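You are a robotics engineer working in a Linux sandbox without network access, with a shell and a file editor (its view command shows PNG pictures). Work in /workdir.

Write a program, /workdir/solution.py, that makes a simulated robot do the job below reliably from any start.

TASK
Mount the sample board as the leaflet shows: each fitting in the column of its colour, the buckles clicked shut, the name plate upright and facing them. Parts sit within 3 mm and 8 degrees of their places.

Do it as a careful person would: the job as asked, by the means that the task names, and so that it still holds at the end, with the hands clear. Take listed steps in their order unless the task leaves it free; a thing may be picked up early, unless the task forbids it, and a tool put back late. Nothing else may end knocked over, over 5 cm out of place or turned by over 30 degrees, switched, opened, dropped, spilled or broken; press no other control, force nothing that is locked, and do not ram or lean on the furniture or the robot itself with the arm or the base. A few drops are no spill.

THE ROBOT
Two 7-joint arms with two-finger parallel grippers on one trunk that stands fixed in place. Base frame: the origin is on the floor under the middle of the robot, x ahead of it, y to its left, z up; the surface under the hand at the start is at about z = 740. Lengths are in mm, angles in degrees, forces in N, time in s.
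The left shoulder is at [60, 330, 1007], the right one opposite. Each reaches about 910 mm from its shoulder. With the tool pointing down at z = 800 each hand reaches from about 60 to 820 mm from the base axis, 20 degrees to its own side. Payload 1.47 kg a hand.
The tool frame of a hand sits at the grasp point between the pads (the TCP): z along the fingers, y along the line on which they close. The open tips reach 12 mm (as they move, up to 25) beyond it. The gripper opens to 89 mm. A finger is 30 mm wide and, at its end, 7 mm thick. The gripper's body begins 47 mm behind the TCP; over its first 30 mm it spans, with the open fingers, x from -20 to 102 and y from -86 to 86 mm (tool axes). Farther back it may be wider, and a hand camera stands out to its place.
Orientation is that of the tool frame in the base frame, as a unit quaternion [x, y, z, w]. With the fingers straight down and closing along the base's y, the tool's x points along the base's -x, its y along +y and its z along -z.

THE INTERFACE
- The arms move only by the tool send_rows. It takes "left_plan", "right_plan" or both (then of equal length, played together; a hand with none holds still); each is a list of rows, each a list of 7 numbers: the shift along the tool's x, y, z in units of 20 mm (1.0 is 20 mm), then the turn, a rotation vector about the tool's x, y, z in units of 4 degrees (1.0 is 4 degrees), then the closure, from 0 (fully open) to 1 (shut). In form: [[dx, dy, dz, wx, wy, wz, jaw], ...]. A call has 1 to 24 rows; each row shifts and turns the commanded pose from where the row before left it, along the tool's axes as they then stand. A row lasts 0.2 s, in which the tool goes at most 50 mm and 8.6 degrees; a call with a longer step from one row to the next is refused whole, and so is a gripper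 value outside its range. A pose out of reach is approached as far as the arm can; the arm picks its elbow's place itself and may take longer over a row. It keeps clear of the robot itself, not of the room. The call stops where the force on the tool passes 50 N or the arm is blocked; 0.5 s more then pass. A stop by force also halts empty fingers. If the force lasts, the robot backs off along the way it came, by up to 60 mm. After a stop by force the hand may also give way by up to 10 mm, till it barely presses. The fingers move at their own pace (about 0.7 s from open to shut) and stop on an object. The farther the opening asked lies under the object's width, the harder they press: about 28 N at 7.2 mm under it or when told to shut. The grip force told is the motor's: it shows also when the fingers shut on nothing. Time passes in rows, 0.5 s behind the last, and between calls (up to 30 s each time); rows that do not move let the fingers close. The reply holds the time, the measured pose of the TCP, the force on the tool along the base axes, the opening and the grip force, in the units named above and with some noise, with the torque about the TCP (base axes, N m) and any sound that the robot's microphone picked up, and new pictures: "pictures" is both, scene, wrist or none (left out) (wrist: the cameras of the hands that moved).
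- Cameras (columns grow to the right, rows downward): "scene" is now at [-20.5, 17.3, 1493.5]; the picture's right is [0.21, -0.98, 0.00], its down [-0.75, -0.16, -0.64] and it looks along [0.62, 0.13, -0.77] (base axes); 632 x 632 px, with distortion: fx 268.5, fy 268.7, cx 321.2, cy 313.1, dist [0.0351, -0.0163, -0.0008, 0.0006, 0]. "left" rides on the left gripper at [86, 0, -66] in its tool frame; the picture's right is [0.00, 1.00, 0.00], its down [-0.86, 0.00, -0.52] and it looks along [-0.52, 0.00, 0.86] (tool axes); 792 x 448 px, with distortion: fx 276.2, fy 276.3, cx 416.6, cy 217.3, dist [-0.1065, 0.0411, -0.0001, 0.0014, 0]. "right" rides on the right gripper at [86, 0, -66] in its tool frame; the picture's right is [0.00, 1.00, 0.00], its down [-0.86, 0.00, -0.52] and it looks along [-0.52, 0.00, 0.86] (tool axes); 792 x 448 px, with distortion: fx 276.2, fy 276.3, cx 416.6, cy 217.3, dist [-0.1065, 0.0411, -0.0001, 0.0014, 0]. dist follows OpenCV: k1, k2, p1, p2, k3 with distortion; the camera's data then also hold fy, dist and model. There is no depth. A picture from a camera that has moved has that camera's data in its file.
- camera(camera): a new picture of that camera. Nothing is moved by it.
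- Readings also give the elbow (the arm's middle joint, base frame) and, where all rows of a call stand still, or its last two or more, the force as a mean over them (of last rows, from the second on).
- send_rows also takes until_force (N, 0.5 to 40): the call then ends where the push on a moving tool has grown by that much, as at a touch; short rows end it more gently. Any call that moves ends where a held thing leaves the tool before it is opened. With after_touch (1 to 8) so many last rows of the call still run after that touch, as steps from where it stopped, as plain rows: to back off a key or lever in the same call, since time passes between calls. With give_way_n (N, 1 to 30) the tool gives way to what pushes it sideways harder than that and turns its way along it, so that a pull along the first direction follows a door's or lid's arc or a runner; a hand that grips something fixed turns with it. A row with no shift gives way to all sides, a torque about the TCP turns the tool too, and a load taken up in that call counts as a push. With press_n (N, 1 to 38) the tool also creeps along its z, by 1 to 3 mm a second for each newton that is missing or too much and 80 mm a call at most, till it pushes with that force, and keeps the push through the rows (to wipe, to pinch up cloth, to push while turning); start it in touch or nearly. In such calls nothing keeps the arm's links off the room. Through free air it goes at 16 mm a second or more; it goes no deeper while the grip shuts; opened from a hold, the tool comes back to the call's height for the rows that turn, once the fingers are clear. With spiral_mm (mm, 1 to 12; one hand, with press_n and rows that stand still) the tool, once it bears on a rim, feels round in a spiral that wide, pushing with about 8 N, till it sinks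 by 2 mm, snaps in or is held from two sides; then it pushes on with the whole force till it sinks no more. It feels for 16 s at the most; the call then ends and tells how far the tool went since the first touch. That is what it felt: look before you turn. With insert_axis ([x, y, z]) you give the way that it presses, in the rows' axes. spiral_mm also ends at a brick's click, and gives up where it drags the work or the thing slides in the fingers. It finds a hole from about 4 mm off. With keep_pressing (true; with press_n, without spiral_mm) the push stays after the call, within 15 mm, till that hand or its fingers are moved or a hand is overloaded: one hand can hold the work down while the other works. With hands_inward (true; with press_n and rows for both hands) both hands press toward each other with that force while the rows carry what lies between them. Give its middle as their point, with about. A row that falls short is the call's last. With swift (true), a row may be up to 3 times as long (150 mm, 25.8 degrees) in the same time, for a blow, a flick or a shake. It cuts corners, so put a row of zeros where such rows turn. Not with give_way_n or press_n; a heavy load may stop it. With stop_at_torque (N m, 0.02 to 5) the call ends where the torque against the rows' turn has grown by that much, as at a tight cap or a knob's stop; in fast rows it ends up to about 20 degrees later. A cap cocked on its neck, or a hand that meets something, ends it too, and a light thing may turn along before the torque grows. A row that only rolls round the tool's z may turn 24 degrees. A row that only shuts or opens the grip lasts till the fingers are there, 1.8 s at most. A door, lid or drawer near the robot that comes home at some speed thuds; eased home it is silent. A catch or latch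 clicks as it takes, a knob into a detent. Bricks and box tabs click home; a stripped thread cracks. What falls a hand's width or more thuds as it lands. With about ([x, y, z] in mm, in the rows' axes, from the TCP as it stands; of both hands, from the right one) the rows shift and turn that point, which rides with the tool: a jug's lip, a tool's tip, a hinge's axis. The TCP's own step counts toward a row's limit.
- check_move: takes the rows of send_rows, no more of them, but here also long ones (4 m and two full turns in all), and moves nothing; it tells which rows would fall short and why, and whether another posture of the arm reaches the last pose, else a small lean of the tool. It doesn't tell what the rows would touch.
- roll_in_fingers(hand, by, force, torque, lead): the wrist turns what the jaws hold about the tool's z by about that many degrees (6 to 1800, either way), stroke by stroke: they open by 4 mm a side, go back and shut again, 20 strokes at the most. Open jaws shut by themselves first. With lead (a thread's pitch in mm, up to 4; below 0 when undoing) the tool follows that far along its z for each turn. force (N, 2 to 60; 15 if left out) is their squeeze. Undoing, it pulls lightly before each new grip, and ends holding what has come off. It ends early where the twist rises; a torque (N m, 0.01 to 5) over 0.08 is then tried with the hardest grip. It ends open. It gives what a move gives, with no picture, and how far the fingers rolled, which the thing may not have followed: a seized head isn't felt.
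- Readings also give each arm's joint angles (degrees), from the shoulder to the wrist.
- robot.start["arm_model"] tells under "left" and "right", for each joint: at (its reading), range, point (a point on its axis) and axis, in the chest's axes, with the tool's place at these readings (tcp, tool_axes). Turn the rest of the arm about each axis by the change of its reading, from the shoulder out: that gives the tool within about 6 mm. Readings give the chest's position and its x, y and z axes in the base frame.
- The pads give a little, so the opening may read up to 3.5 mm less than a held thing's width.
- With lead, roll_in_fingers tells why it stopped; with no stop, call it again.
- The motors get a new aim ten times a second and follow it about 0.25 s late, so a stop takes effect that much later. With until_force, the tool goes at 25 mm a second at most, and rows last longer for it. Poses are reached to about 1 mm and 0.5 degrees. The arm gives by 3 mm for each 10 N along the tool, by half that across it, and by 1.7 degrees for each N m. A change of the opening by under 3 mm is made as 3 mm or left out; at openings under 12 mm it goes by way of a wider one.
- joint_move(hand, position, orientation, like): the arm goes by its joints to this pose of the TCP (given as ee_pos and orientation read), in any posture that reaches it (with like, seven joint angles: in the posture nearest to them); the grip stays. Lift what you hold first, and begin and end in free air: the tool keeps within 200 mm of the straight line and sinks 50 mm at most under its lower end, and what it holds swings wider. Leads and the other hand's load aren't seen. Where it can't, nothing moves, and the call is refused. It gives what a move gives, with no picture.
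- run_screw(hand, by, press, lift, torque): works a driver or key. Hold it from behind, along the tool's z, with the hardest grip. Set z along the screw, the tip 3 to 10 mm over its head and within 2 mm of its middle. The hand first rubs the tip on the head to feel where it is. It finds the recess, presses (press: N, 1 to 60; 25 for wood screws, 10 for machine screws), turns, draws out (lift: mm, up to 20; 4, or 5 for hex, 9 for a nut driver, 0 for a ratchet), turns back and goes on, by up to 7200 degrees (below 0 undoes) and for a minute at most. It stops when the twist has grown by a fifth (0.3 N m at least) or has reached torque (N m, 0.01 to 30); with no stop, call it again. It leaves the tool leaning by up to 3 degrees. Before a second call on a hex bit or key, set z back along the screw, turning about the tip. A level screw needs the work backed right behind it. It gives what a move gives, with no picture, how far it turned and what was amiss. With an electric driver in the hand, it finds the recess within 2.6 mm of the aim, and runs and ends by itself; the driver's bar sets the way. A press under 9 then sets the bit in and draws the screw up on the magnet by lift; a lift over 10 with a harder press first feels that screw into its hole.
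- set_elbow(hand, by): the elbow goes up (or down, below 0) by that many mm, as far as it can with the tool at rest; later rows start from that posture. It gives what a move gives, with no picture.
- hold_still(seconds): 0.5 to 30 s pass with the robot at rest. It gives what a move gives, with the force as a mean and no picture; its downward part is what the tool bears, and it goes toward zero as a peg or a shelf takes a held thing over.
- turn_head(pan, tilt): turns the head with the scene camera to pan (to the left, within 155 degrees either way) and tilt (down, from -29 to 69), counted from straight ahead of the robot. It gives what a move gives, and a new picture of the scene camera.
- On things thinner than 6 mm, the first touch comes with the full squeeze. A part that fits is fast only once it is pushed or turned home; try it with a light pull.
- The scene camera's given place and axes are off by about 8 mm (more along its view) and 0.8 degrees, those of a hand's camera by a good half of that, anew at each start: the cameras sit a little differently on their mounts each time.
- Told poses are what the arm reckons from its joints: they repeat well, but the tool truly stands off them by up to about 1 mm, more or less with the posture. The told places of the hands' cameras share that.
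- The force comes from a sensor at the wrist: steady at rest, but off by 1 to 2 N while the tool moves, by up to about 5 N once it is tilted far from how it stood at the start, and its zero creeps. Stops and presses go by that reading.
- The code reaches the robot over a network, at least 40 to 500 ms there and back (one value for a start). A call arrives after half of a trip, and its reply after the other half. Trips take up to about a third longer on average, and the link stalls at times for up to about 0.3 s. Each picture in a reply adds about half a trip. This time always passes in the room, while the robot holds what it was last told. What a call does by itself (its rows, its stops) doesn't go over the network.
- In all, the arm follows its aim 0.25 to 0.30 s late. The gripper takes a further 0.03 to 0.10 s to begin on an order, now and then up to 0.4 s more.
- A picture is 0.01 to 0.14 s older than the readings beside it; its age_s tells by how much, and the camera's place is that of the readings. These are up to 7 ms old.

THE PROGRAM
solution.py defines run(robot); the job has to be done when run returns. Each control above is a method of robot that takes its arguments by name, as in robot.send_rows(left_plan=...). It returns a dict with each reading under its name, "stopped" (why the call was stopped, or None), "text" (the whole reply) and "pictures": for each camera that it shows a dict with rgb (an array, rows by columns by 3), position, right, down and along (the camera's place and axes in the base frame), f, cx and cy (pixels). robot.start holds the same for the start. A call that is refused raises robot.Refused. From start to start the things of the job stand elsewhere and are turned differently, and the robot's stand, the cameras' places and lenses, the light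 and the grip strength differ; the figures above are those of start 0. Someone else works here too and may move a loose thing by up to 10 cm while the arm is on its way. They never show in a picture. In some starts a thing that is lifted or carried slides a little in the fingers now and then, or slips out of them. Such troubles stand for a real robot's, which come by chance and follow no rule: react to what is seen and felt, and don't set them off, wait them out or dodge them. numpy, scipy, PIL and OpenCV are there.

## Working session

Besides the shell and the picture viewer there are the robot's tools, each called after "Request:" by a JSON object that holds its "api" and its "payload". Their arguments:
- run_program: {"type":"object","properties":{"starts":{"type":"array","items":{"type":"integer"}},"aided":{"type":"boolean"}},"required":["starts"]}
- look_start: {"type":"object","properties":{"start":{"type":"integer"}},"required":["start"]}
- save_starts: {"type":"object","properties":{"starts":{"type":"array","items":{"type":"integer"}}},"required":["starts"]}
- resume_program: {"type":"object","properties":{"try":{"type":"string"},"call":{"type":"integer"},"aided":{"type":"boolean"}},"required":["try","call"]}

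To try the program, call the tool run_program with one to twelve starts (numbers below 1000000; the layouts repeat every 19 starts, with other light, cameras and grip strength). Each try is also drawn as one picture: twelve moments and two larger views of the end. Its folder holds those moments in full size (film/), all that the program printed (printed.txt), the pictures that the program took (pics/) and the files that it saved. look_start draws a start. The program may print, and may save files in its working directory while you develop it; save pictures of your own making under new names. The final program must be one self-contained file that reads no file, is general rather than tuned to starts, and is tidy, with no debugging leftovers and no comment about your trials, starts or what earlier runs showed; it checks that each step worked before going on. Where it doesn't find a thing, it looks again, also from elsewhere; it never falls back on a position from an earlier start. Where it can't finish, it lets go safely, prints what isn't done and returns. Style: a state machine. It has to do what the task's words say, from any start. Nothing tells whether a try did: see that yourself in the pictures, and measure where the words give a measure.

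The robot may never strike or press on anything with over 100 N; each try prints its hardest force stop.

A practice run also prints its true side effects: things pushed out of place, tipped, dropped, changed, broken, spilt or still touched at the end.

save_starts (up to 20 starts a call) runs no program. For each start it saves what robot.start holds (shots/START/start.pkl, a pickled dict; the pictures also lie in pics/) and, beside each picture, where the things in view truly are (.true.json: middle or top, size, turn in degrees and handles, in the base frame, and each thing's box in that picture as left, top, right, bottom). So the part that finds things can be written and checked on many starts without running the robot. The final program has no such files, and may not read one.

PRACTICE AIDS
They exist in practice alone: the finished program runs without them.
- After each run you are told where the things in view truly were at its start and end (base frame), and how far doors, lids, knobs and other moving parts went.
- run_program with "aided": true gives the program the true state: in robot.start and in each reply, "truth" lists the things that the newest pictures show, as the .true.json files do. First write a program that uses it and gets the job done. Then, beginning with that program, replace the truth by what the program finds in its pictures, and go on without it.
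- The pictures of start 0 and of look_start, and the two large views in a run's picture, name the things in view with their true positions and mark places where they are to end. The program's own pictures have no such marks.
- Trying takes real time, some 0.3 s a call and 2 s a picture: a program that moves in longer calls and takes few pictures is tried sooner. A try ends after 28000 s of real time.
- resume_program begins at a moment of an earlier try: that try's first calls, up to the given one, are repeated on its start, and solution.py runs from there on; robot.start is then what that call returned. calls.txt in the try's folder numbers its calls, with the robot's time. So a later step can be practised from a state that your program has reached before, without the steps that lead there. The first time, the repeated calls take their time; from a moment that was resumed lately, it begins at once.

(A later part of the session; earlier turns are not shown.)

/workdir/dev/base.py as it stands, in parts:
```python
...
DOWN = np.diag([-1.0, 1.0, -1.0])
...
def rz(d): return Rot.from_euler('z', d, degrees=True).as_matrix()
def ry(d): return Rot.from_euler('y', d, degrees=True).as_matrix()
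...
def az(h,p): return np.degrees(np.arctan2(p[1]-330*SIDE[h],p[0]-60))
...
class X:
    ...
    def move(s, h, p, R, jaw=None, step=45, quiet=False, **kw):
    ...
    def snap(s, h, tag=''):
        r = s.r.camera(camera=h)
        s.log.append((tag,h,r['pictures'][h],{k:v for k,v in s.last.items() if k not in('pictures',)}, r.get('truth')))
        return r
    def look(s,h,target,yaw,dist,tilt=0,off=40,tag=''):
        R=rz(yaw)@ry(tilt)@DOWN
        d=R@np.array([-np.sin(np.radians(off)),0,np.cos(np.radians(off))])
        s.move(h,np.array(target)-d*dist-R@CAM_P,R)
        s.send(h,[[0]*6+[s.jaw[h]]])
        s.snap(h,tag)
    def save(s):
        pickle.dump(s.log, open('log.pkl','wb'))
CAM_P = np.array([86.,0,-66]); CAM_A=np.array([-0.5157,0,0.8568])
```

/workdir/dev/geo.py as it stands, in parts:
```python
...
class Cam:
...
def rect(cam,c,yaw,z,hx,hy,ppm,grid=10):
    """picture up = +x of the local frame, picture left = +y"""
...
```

View /workdir/v/a.png

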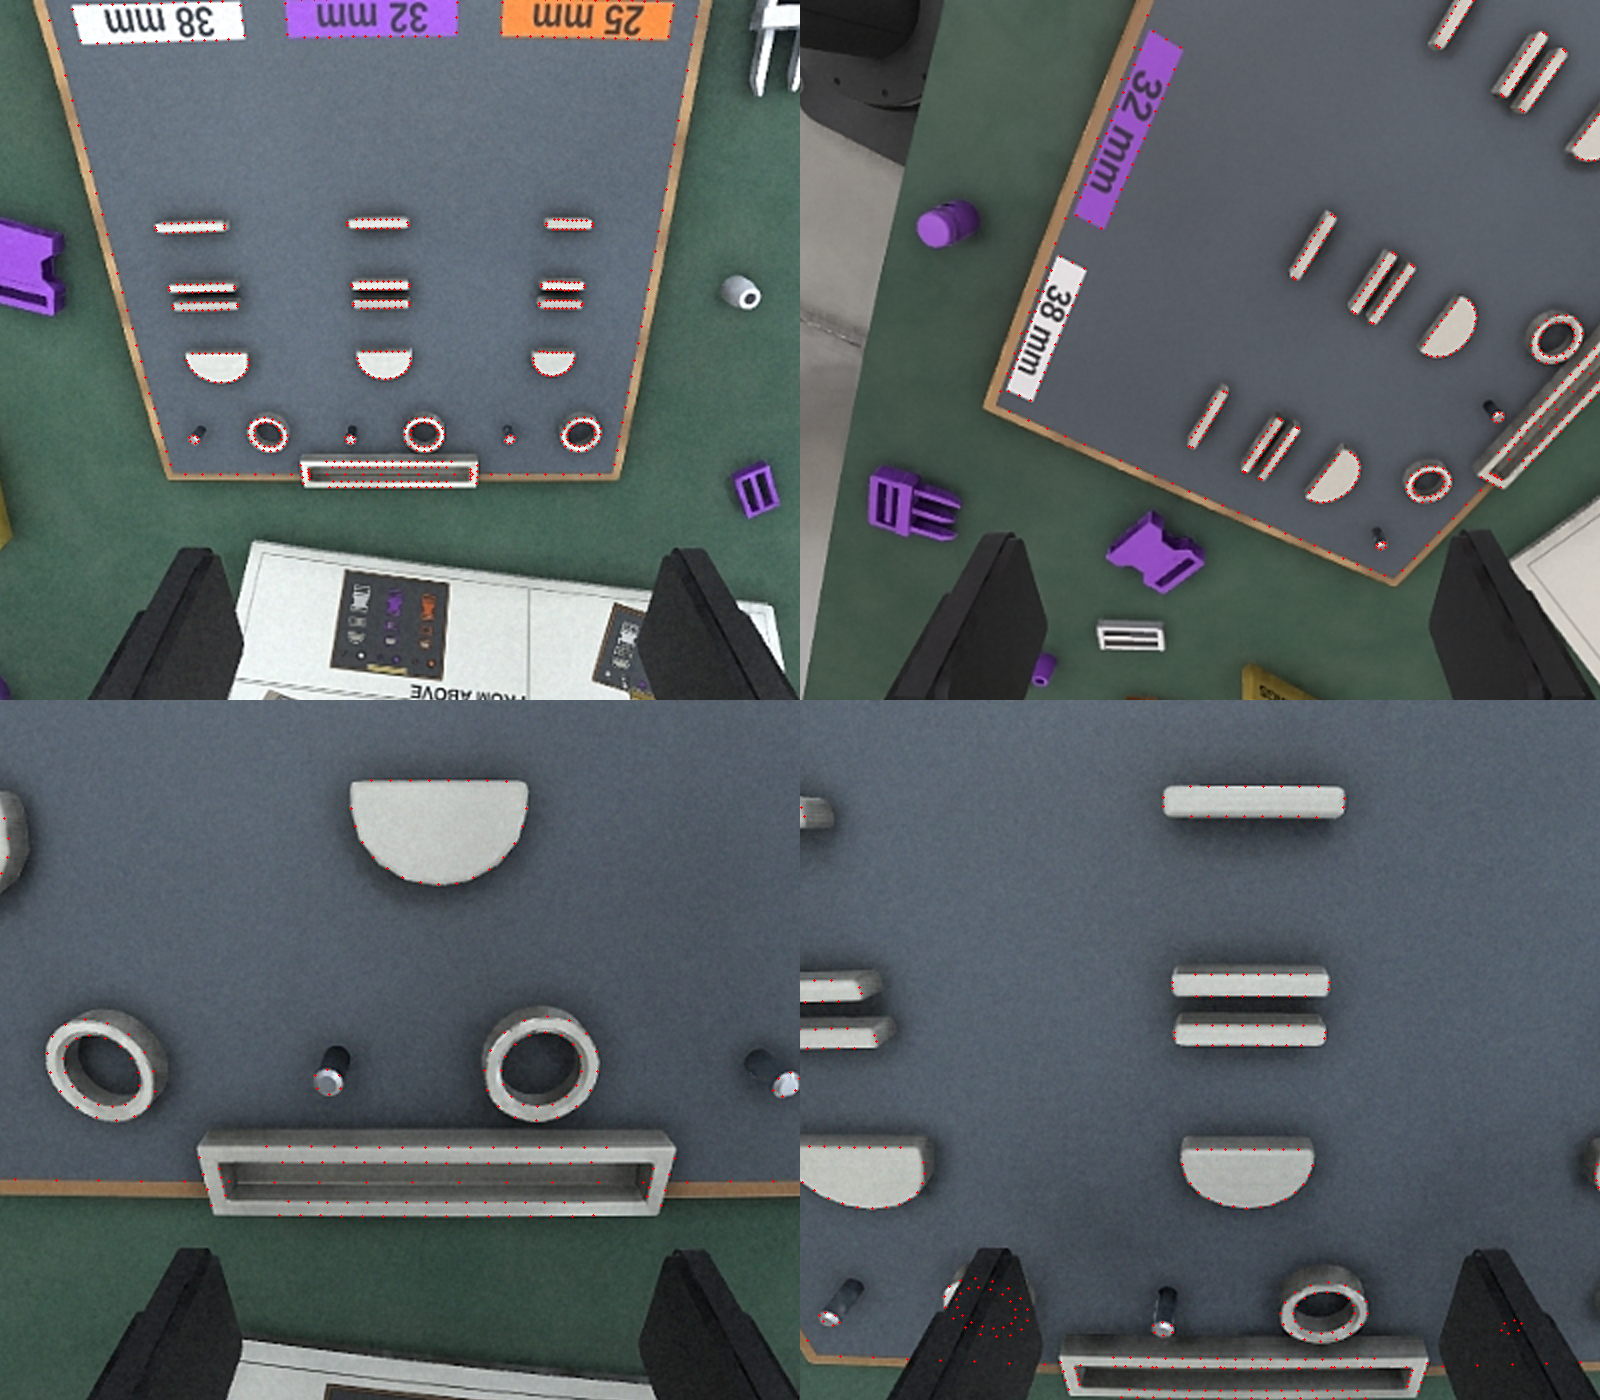

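```bash
cd /workdir; cat dev/base.py > solution.py; cat >> solution.py <<'E'
def run(robot):
    x = X(robot)
    T={t['name']:t for t in robot.start['truth']}
    for n,c in (('white plug',[478,263,746]),('purple plug',[440,-188,746]),('orange plug',[655,-293,746])): T[n]={'centre':c}
    for h,p,like in (('left',[450,330,950],[-50,20,55,115,-20,75,-160]),('right',[450,-280,950],[-30,15,45,115,-15,75,-160])):
        t=x.last['time_s']
        try:
            x.last=robot.joint_move(hand=h,position=p,orientation=[float(a) for a in Rot.from_matrix(DOWN).as_quat()],like=like)
            print(x.last['time_s']-t, x.last['text'])
        except robot.Refused as e: print('refused',e)
    h='left'
    for n in ('white plug','white buckle housing','orange buckle housing','orange strap slider','white strap ring','purple strap ring','orange strap ring','white cord end'):
        c=np.array(T[n]['centre']); a=az(h,c)
        for yaw,dist,off in ((20,115,15),(110,135,45),(200,135,45))[:3 if 'white' in n else 2]:
            x.look(h,c,a+yaw,dist,0,off,n)
    x.move(h,[450,400,950],rz(20)@DOWN)
    a=np.array([793.,-19,740]); b=np.array([863.,382,740])
    h='right'
    for n in ('purple plug','orange plug','white strap slider','purple buckle housing','orange barrel lock','orange cord end'):
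        c=np.array(T[n]['centre']); a=az(h,c)
        for yaw,dist,off in ((20,120,15),(110,140,45),(200,150,52))[:3 if 'buckle' not in n and 'slider' not in n else 2]:
            x.look(h,c,a-yaw,dist,0,off,n)
    x.move(h,[450,-400,950],rz(-20)@DOWN)
    h='left'
    x.move(h,[650,250,900],DOWN)
    a=np.array([793.,-19,740]); b=np.array([863.,382,740])
    u=(b-a)/np.linalg.norm(b-a); n=np.array([u[1],-u[0],0])
    R=rz(-9.9)@ry(-45)@DOWN
    for t in (290,110):
        c=a+u*t-n*85+[0,0,95]
        x.move('left',c-R@CAM_P+[0,0,30],R)
        x.snap('left','leaf')
    x.move(h,[650,250,900],DOWN)
    x.save()
E
```

```text
(no output)
```

Request:
{"api": "run_program", "payload": {"starts": [0], "aided": true}}

```text
start 0: the program ran to its end; ended at 191 s after 118 calls; force stops 0; side effects: none; picture: runs/004_start0/film.png
truly, at the start (base frame, mm): orange buckle housing middle [477.0, 431.0, 746.0], turned -107.0 degrees; orange strap slider middle [426.0, 332.0, 744.0], turned 161.0 degrees; orange strap ring middle [668.0, 524.0, 744.0], turned -119.0 degrees; orange barrel lock middle [507.0, -223.0, 755.0], turned -119.0 degrees; orange cord end middle [534.0, -317.0, 749.0], turned -10.0 degrees; purple buckle housing middle [579.0, -135.0, 746.0], turned -106.0 degrees; purple strap slider middle [737.0, 325.0, 744.0], turned 31.0 degrees; purple strap ring middle [595.0, 542.0, 744.0], turned 32.0 degrees; purple barrel lock middle [416.0, 3.0, 755.0], turned -158.0 degrees; purple cord end middle [553.0, -282.0, 749.0], turned 176.0 degrees; white buckle housing middle [528.0, 351.0, 746.0], turned -81.0 degrees; white strap slider middle [597.0, -217.0, 744.0], turned -152.0 degrees; white strap ring middle [463.0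, 551.0, 744.0], turned -149.0 degrees; white barrel lock middle [762.0, -338.0, 755.0], turned 156.0 degrees; white cord end middle [596.0, 271.0, 749.0], turned -1.0 degrees; name plate middle [736.0, -223.0, 756.0], turned 167.0 degrees
truly, at the end (base frame, mm): orange buckle housing middle [477.0, 431.0, 746.0], turned -107.0 degrees; orange strap slider middle [426.0, 332.0, 744.0], turned 161.0 degrees; orange strap ring middle [668.0, 524.0, 744.0], turned -119.0 degrees; orange barrel lock middle [548.0, -183.0, 755.0], turned -113.0 degrees; orange cord end middle [534.0, -317.0, 749.0], turned -10.0 degrees; purple buckle housing middle [579.0, -135.0, 746.0], turned -106.0 degrees; purple strap slider middle [737.0, 325.0, 744.0], turned 31.0 degrees; purple strap ring middle [595.0, 542.0, 744.0], turned 32.0 degrees; purple barrel lock middle [416.0, 3.0, 755.0], turned -158.0 degrees; purple cord end middle [553.0, -282.0, 749.0], turned 176.0 degrees; white buckle housing middle [528.0, 351.0, 746.0], turned -81.0 degrees; white strap slider middle [597.0, -217.0, 744.0], turned -152.0 degrees; white strap ring middle [463.0, 551.0, 744.0], turned -149.0 degrees; white barrel lock middle [762.0, -338.0, 755.0], turned 156.0 degrees; name plate middle [736.0, -223.0, 756.0], turned 167.0 degrees; orange buckle prong middle [653.0, -302.0, 746.0], turned -72.0 degrees
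.1] stop None F [0.1, -0.1, 0.5] w 88.8 J [-10.6, 23.0, 22.9, 117.9, -12.9, 41.6, -153.2]
right t 152.7 rows 1 [0. 0. 0. 0. 0. 0.] 0.0 {} -> [562.2, -228.6, 804.6] [ 0.23  0.   -6.65] F [-0.2, 0.2, 0.0] w 88.8 0.0 None
right t 156.1 goal [ 508.5 -210.1  788. ] err [ 0.  -1.   0.3] [ 0.   0.2 -0.1] stop None F [-0.3, -0.1, 0.1] w 88.8 J [4.7, 16.2, 10.1, 129.7, -4.9, 34.5, -65.0]
right t 157.0 rows 1 [0. 0. 0. 0. 0. 0.] 0.0 {} -> [508.7, -210.8, 787.8] [ -0.13   0.13 -96.49] F [-0.2, -0.1, 0.0] w 88.8 0.0 None
right t 160.4 goal [ 539.  -226.7  781.3] err [0.  0.1 0.5] [0.  0.1 0. ] stop None F [-0.2, 0.0, 0.0] w 88.8 J [16.8, 20.7, -4.6, 123.8, 2.9, 35.6, 16.6]
right t 161.3 rows 1 [0. 0. 0. 0. 0. 0.] 0.0 {} -> [539.0, -226.7, 781.9] [1.7000e-01 0.0000e+00 1.7369e+02] F [-0.4, -0.1, 0.1] w 88.8 0.1 None
right t 166.5 goal [ 586.1 -334.4  798.9] err [-0.8  0.2 -0.3] [ 0.1 -0.4 -0.2] stop None F [-0.4, 0.0, 0.0] w 88.8 J [-19.7, 25.2, 20.2, 115.3, -12.9, 41.3, -152.8]
right t 167.4 rows 1 [0. 0. 0. 0. 0. 0.] 0.0 {} -> [585.2, -334.2, 798.7] [  0.12  -0.35 -18.89] F [-0.4, 0.0, -0.1] w 88.8 0.1 None
right t 170.8 goal [ 538.1 -304.7  782. ] err [0.2 0.3 0.1] [0.  0.2 0. ] stop None F [-0.2, 0.0, 0.2] w 88.8 J [-3.4, 19.2, 6.4, 126.3, -3.7, 34.8, -66.0]
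right t 171.7 rows 1 [0. 0. 0. 0. 0. 0.] 0.0 {} -> [538.4, -304.4, 782.0] [  -0.13    0.13 -108.14] F [0.0, -0.1, 0.2] w 88.8 0.1 None
right t 175.1 goal [ 564.6 -327.2  775.3] err [ 0.1 -1.1  0.5] [-0.3  0.1 -0.1] stop None F [-0.4, -0.2, -0.1] w 88.8 J [9.6, 23.9, -9.4, 120.4, 5.9, 36.3, 14.7]
right t 176.1 rows 1 [0. 0. 0. 0. 0. 0.] 0.0 {} -> [564.6, -328.0, 775.7] [  0.     0.33 161.58] F [-0.4, -0.1, 0.1] w 88.8 0.1 None
right t 181.6 goal [ 450. -400.  950.] err [-0.3 -0.4 -0.2] [ 0.1 -0.  -0. ] stop None F [-0.9, 0.0, -0.5] w 88.8 J [-3.0, -13.0, -6.9, 133.6, -1.7, 59.3, -168.9]
left t 184.3 goal [650. 250. 900.] err [-0.2  1.9 -0.5] [ 0.3 -0.2  0.2] stop None F [0.7, 0.1, 0.2] w 88.8 J [-43.4, 76.2, 97.0, 86.2, -76.9, 97.7, -135.3]
left t 186.2 goal [865.  262.8 879.1] err [ 0.4 -1.9  0.3] [-0.2  0.4 -0. ] stop None F [0.4, -0.1, 0.3] w 88.8 J [-36.3, 90.0, 90.4, 69.6, -111.2, 50.1, -148.9]
left t 188.0 goal [834.1  85.5 879.1] err [ 0.5  3.7 -0. ] [-0.1 -0.3  0.2] stop None F [0.9, 0.8, 0.3] w 88.8 J [-21.1, 87.6, 88.3, 69.6, -119.6, 55.6, -130.9]
left t 191.0 goal [650. 250. 900.] err [ 0.  -2.3 -0.1] [ 0.  -0.1 -0.7] stop None F [0.7, 0.4, 0.1] w 88.8 J [-42.6, 78.2, 98.9, 85.7, -78.9, 99.5, -135.7]
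```

```bash
cd /workdir; cut -c1-200 runs/004_start0/printed.txt | grep -i "joint\|refus\|time_s\|elbow" | head; cut -c1-200 runs/004_start0/printed.txt | grep "^left t.*goal" | cut -d' ' -f3- | sed 's/stop.*J/J/' | head -20; python3 -c "
import sys; sys.path.insert(0,'dev')
from geo import *
b,dc,q=pickle.load(open('dev/board0.pkl','rb'))
L=pickle.load(open('runs/004_start0/log.pkl','rb'))
ims=[]
for l in L:
    if l[0]=='leaf': continue
    u=l[2]['rgb'][10:300,270:560][::-1,::-1]
    ims.append(cv2.resize(u,None,fx=1.36,fy=1.36,interpolation=cv2.INTER_CUBIC))
print(len(ims)); ims+=[ims[0]*0]*5
save('v/a.png',np.vstack([np.hstack(ims[i:i+4]) for i in (0,4,8,12)]))
save('v/b.png',np.vstack([np.hstack(ims[i:i+4]) for i in (20,24,28,32)]))
save('v/c.png',np.vstack([cv2.resize(l[2]['rgb'][::-1,::-1][100:,150:650],None,fx=2.4,fy=2.4,interpolation=cv2.INTER_CUBIC) for l in L if l[0]=='leaf']))
for l in L[20:26]: print([(t['name'],t['centre'],t['size'],t['yaw']) for t in l[4] if 'prong' in t['name']])
"
```

```text
4.2 time_s: 4.2
left_joint angles: [-85.1, 72.1, 114.8, 128.5, -60.4, 97.1, -130.7]
left_elbow: [131.1, 597.0, 1118.1]
right_joint angles: [46.3, -14.1, -7.7, 112.8, -1.9, 81.2, -140.8]
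right_elbow: [51.0, -349.8, 1304.1]
1.7999999999999998 time_s: 6.0
left_joint angles: [-85.1, 72.1, 114.8, 128.5, -60.4, 97.0, -130.7]
left_elbow: [131.1, 597.0, 1118.1]
right_joint angles: [-3.5, -13.6, 10.1, 133.9, 3.0, 59.6, -175.2]
right_elbow: [42.0, -320.0, 1304.1]
7.7 goal [533.2 273.6 791.1] err [-0.  -0.1 -0.1] [ 0.1  0.  -0.1] J [-65.0, 75.3, 87.5, 120.4, -78.5, 80.6, -115.2]
12.0 goal [479.8 253.7 775.5] err [0.3 0.1 0.1] [ 0.2  0.  -0.2] J [-68.5, 68.2, 84.7, 131.3, -76.6, 72.2, -19.7]
16.4 goal [487.3 264.8 775.5] err [ 0.2 -0.3  0.1] [0.  0.  0.5] J [-68.4, 60.6, 81.3, 130.6, -71.6, 65.3, 67.2]
22.7 goal [579.9 372.6 791.1] err [-0.1 -0.2 -0.4] [-0.3  0.2 -0.2] J [-69.4, 76.5, 86.0, 110.0, -78.3, 81.7, -118.3]
27.0 goal [531.6 342.3 775.5] err [ 0.1  0.7 -1. ] [ 0.1 -0.2  0. ] J [-73.4, 70.0, 82.6, 122.1, -76.7, 73.4, -22.0]
31.3 goal [536.7 354.6 775.5] err [ 0.1 -0.7  0.6] [0.1 0.2 0. ] J [-72.2, 62.3, 78.3, 120.9, -70.4, 67.1, 64.3]
37.6 goal [523.8 462.1 791.1] err [-0.6  0.3  0.4] [-0.2 -0.2 -0.3] J [-87.3, 76.1, 87.7, 119.3, -78.8, 81.1, -115.7]
41.9 goal [482.2 423.1 775.5] err [ 0.5 -0.2 -0.2] [ 0.4  0.  -0.1] J [-90.3, 68.8, 84.6, 130.1, -76.9, 72.7, -19.6]
46.4 goal [478.7 351.5 789.1] err [-0.6 -0.5  1.2] [-0.2 -0.2 -0. ] J [-84.4, 75.7, 90.1, 132.8, -79.3, 80.1, -112.2]
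50.7 goal [429.3 323.1 773.5] err [ 1.   0.1 -0.2] [0.3 0.2 0.4] J [-87.3, 68.5, 87.8, 142.5, -78.2, 72.1, -16.4]
54.3 goal [500.1 593.3 789.1] err [-0.1  0.4 -0.8] [-0.1 -0.  -0.2] J [-97.0, 76.6, 86.1, 112.1, -78.8, 81.4, -117.6]
58.6 goal [470.1 544.8 773.5] err [-0.1 -0.1  0.1] [0.2 0.2 0.1] J [-100.6, 69.7, 82.9, 123.7, -76.5, 73.4, -21.3]
63.0 goal [469.2 558.1 773.5] err [-0.4  0.2  0.5] [-0.1  0.3  0. ] J [-99.8, 62.0, 78.6, 122.7, -70.7, 66.6, 64.7]
69.7 goal [637.  579.3 789.1] err [0.2 0.8 0.4] [-0.4 -0.   0.3] J [-69.0, 78.8, 81.7, 80.7, -77.2, 83.7, -127.9]
74.0 goal [601.3 534.9 773.5] err [-0.1  0.5 -1.4] [ 0.2 -0.2 -0.3] J [-75.0, 74.6, 78.6, 96.3, -75.8, 77.3, -30.4]
78.4 goal [712.5 558.4 789.1] err [-0.2  0.7  0. ] [0.2 0.2 0.2] J [-49.4, 81.8, 80.0, 55.2, -77.8, 86.7, -137.3]
82.9 goal [673.8 516.5 773.5] err [-1.   0.3  0.3] [-0.1 -0.1 -0.2] J [-59.7, 77.9, 77.3, 77.4, -75.2, 80.3, -37.3]
87.8 goal [650.6 284.3 794.1] err [ 1.  -0.2  0.6] [ 0.   0.  -0.2] J [-48.2, 78.7, 84.6, 91.6, -78.7, 84.4, -124.1]
92.2 goal [598.2 261.8 778.5] err [0.5 0.2 0.6] [-0.1 -0.1 -0.1] J [-53.6, 74.5, 81.8, 105.4, -76.9, 78.1, -27.0]
96.5 goal [605.2 273.2 778.5] err [-0.4 -0.7  0.6] [ 0.2  0.1 -0.2] J [-52.6, 68.7, 77.1, 104.2, -71.7, 73.3, 60.1]
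36
[]
[]
[('orange buckle prong', [653.0, -302.0, 746.0], [35.0, 12.0, 52.0], -72.0)]
[]
[]
[]
```

View /workdir/v/a.png

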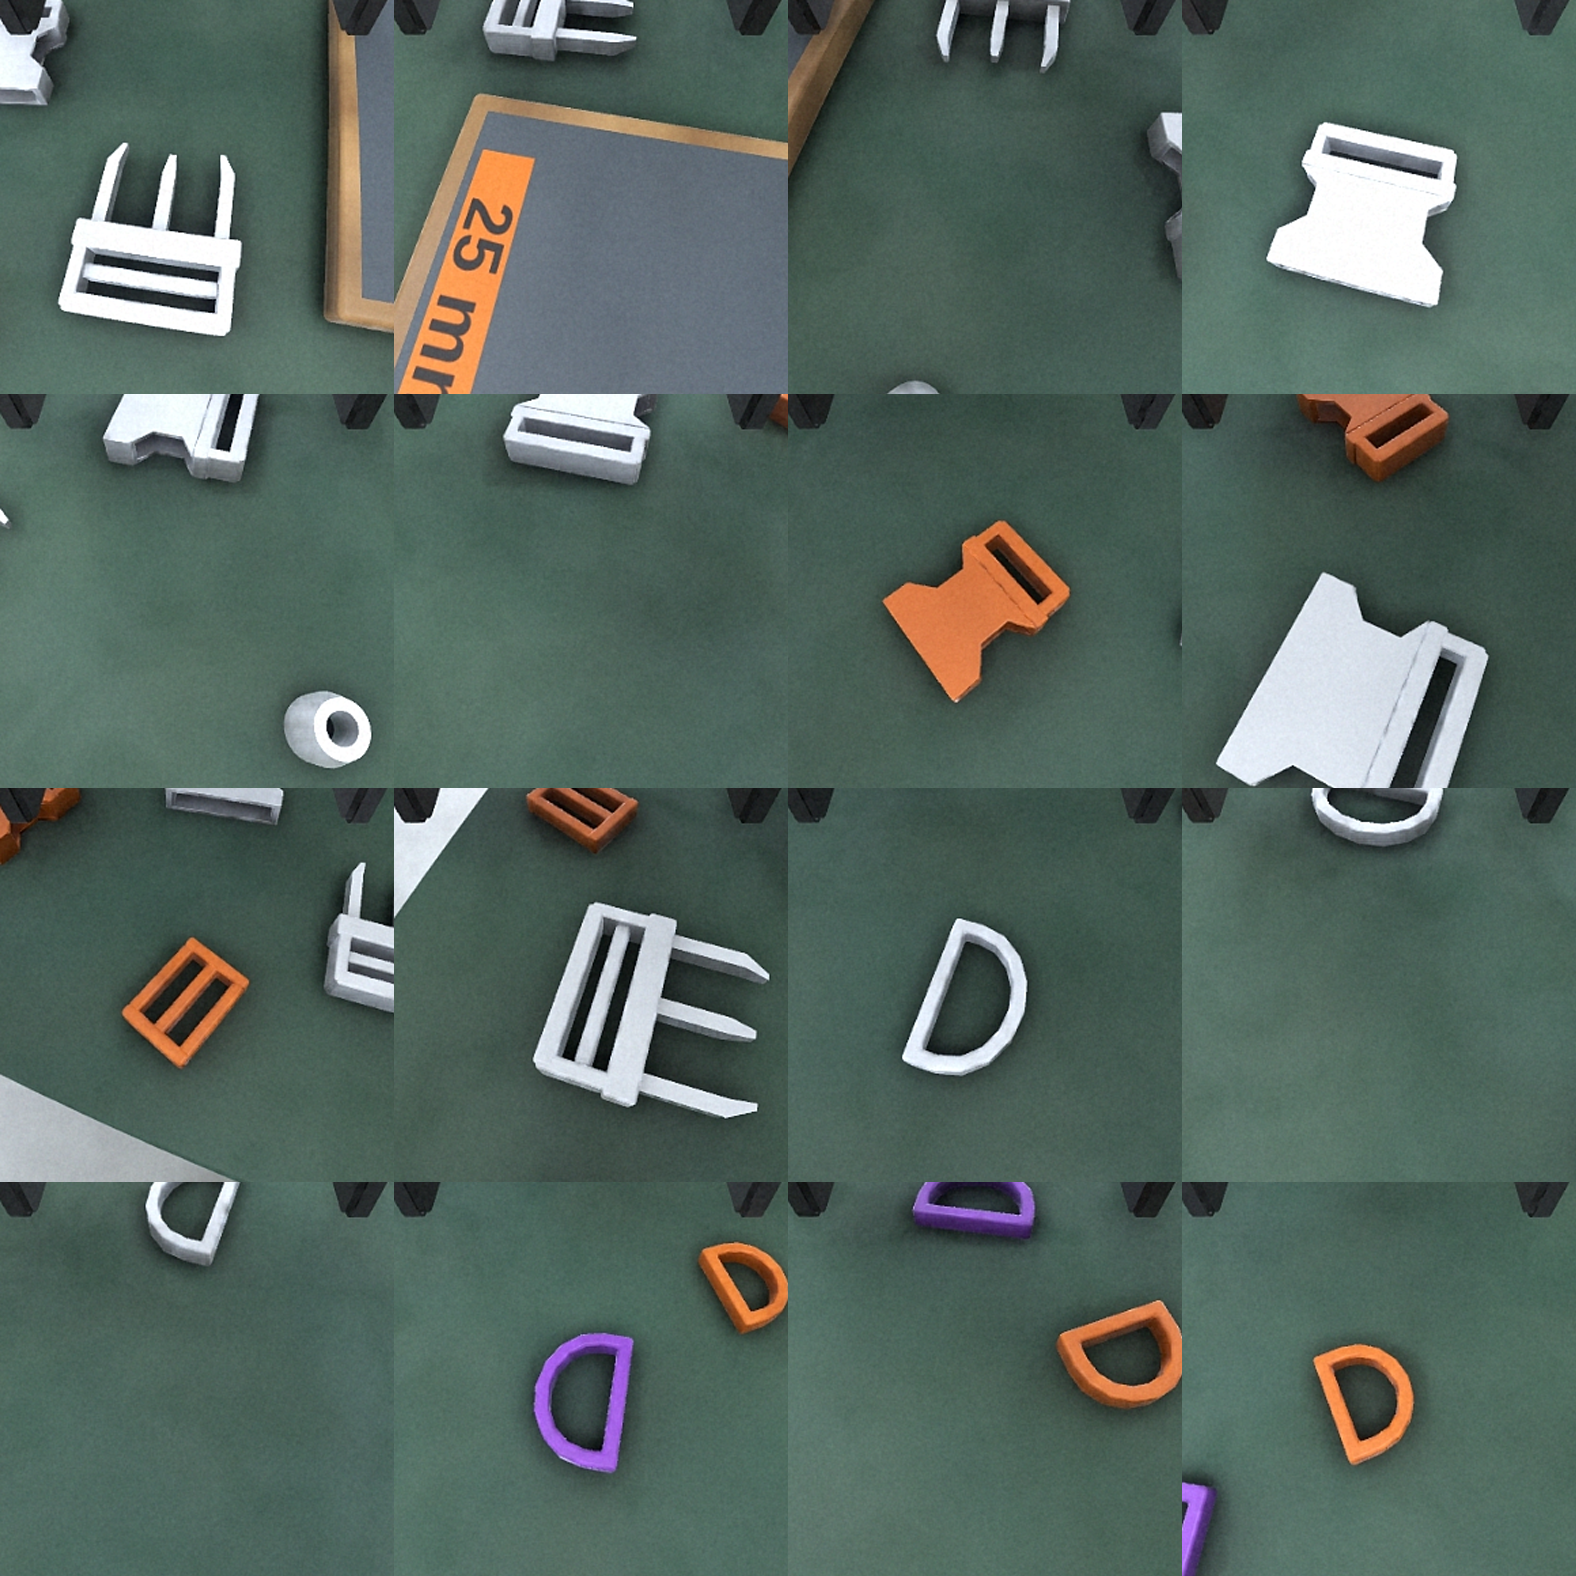

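View /workdir/v/b.png

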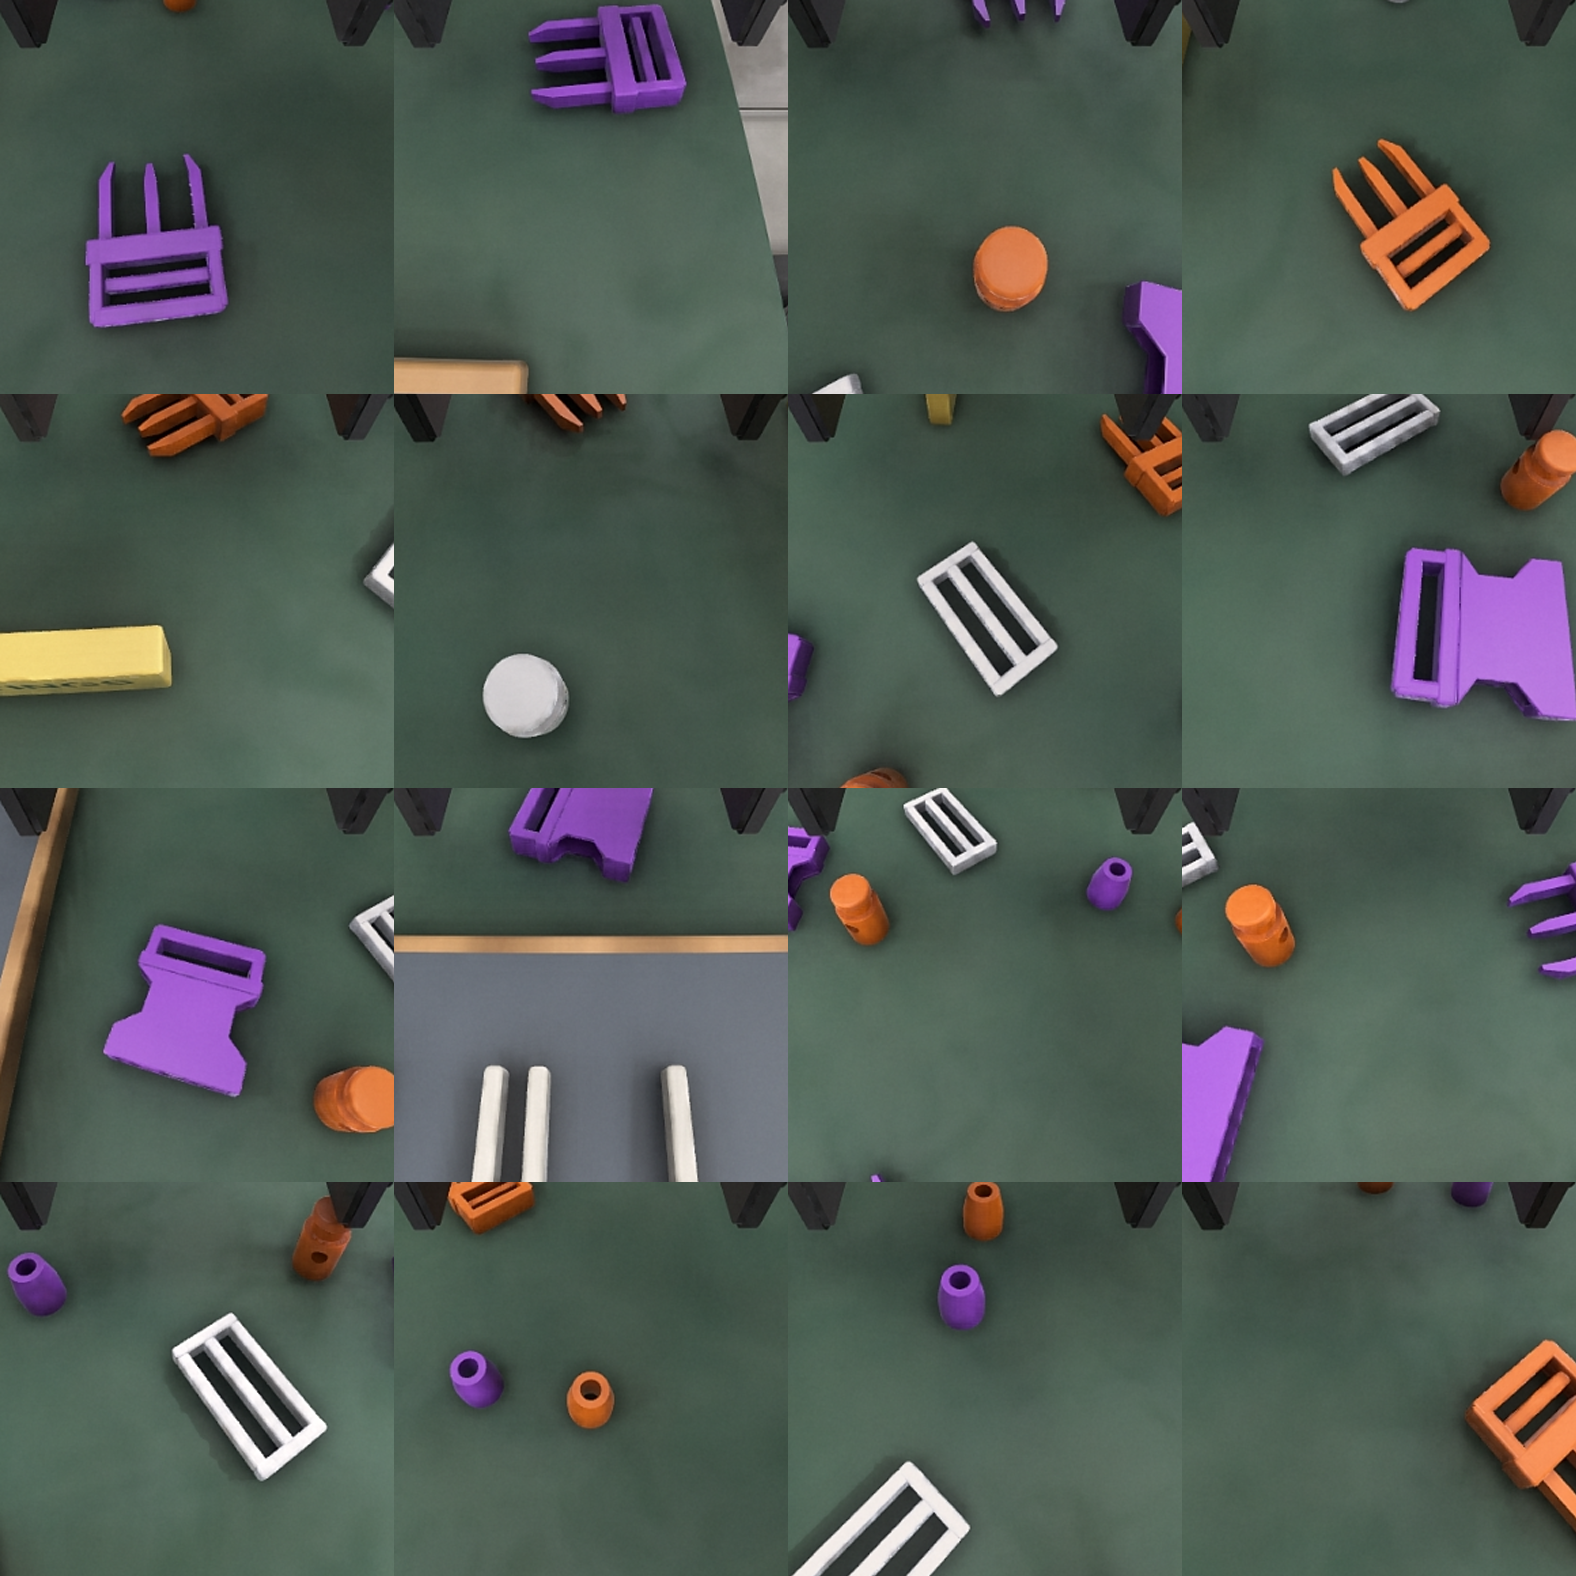

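View /workdir/v/c.png

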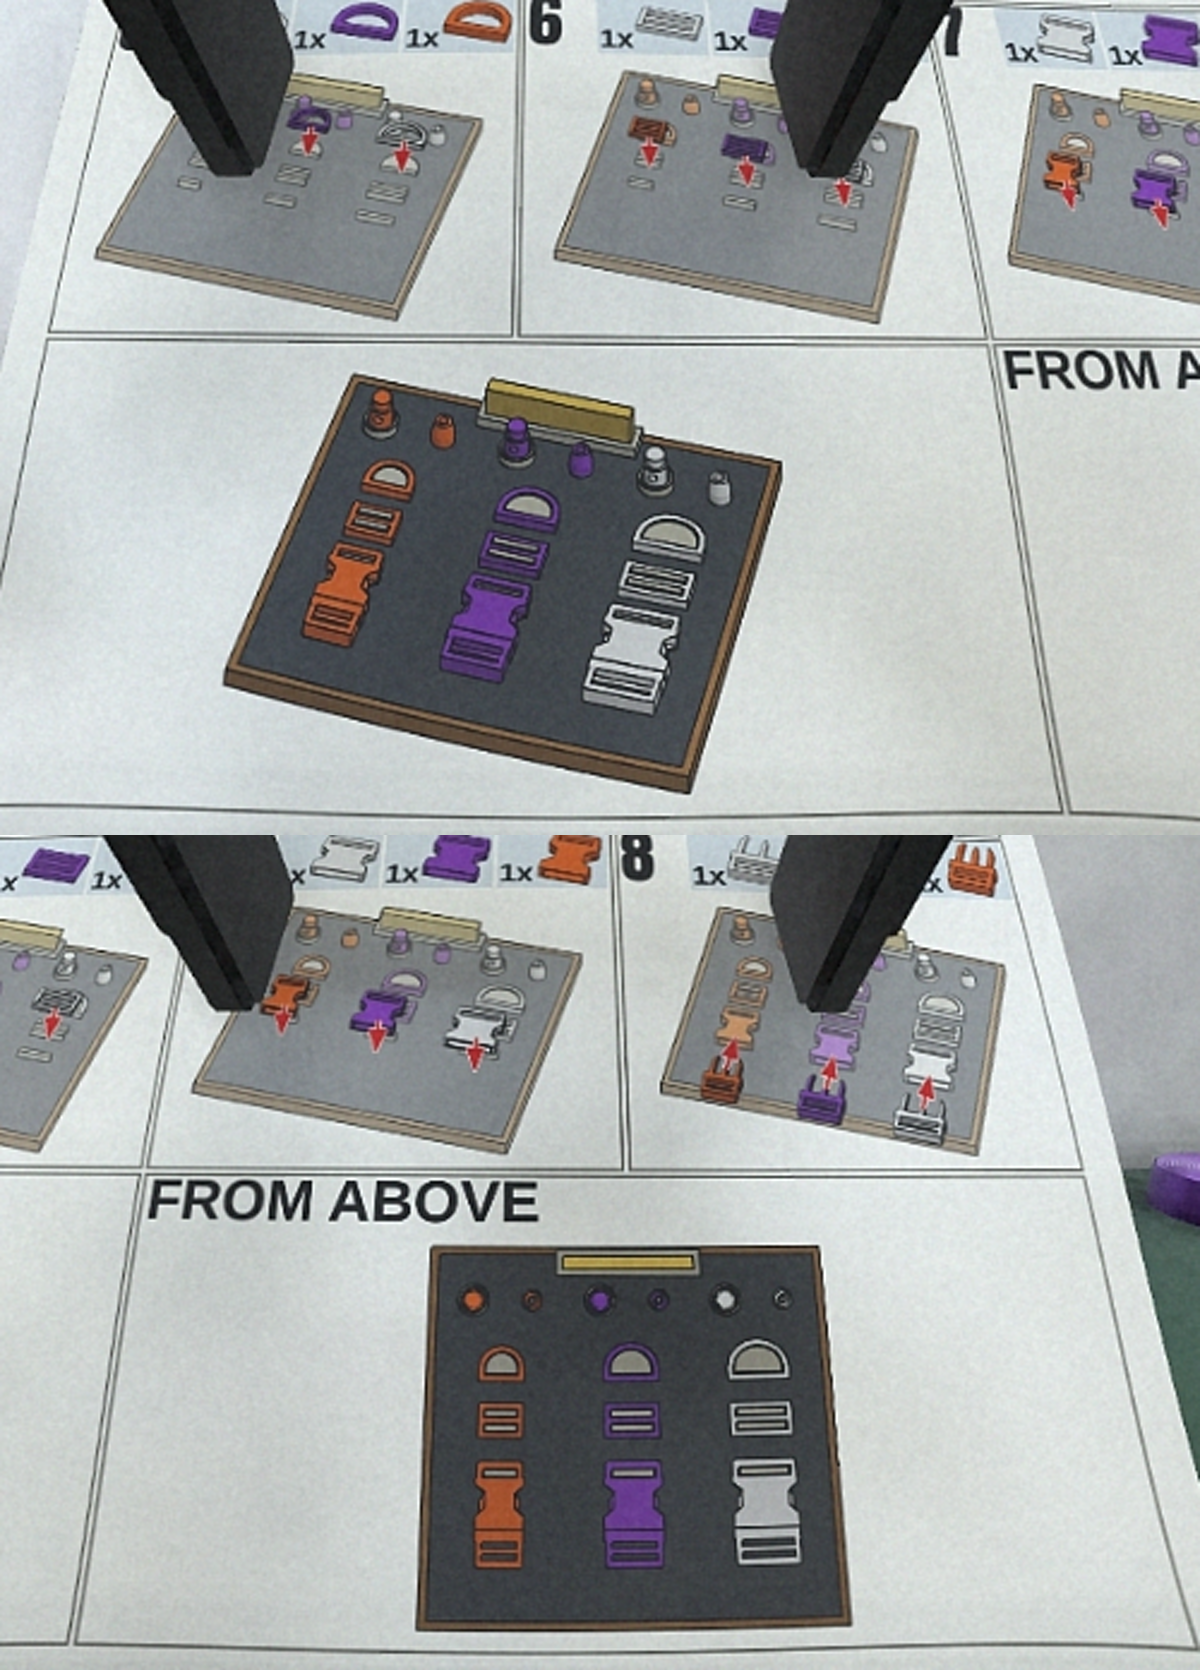

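```bash
cd /workdir; python3 -c "
import sys; sys.path.insert(0,'dev')
from geo import *
b,dc,q=pickle.load(open('dev/board0.pkl','rb'))
L=pickle.load(open('runs/004_start0/log.pkl','rb'))
def V(i,c,yaw,z): return rect(Cam(L[i][2],dc[0 if L[i][1]=='left' else 1]),c,yaw,z,30,27,9.6,5)
ims=[V(3,(528,351),9,752),V(6,(477,431),-17,752),V(28,(579,-135),-16,752),V(9,(478,263),0,752),V(23,(653,-302),18,752),V(20,(440,-188),0,752),V(10,(463,551),-59,748),V(15,(668,524),-29,748),V(26,(597,-217),-62,748)]
save('v/a.png',np.vstack([np.hstack(ims[i:i+3]) for i in (0,3,6)]))
"
```

```text
(no output)
```

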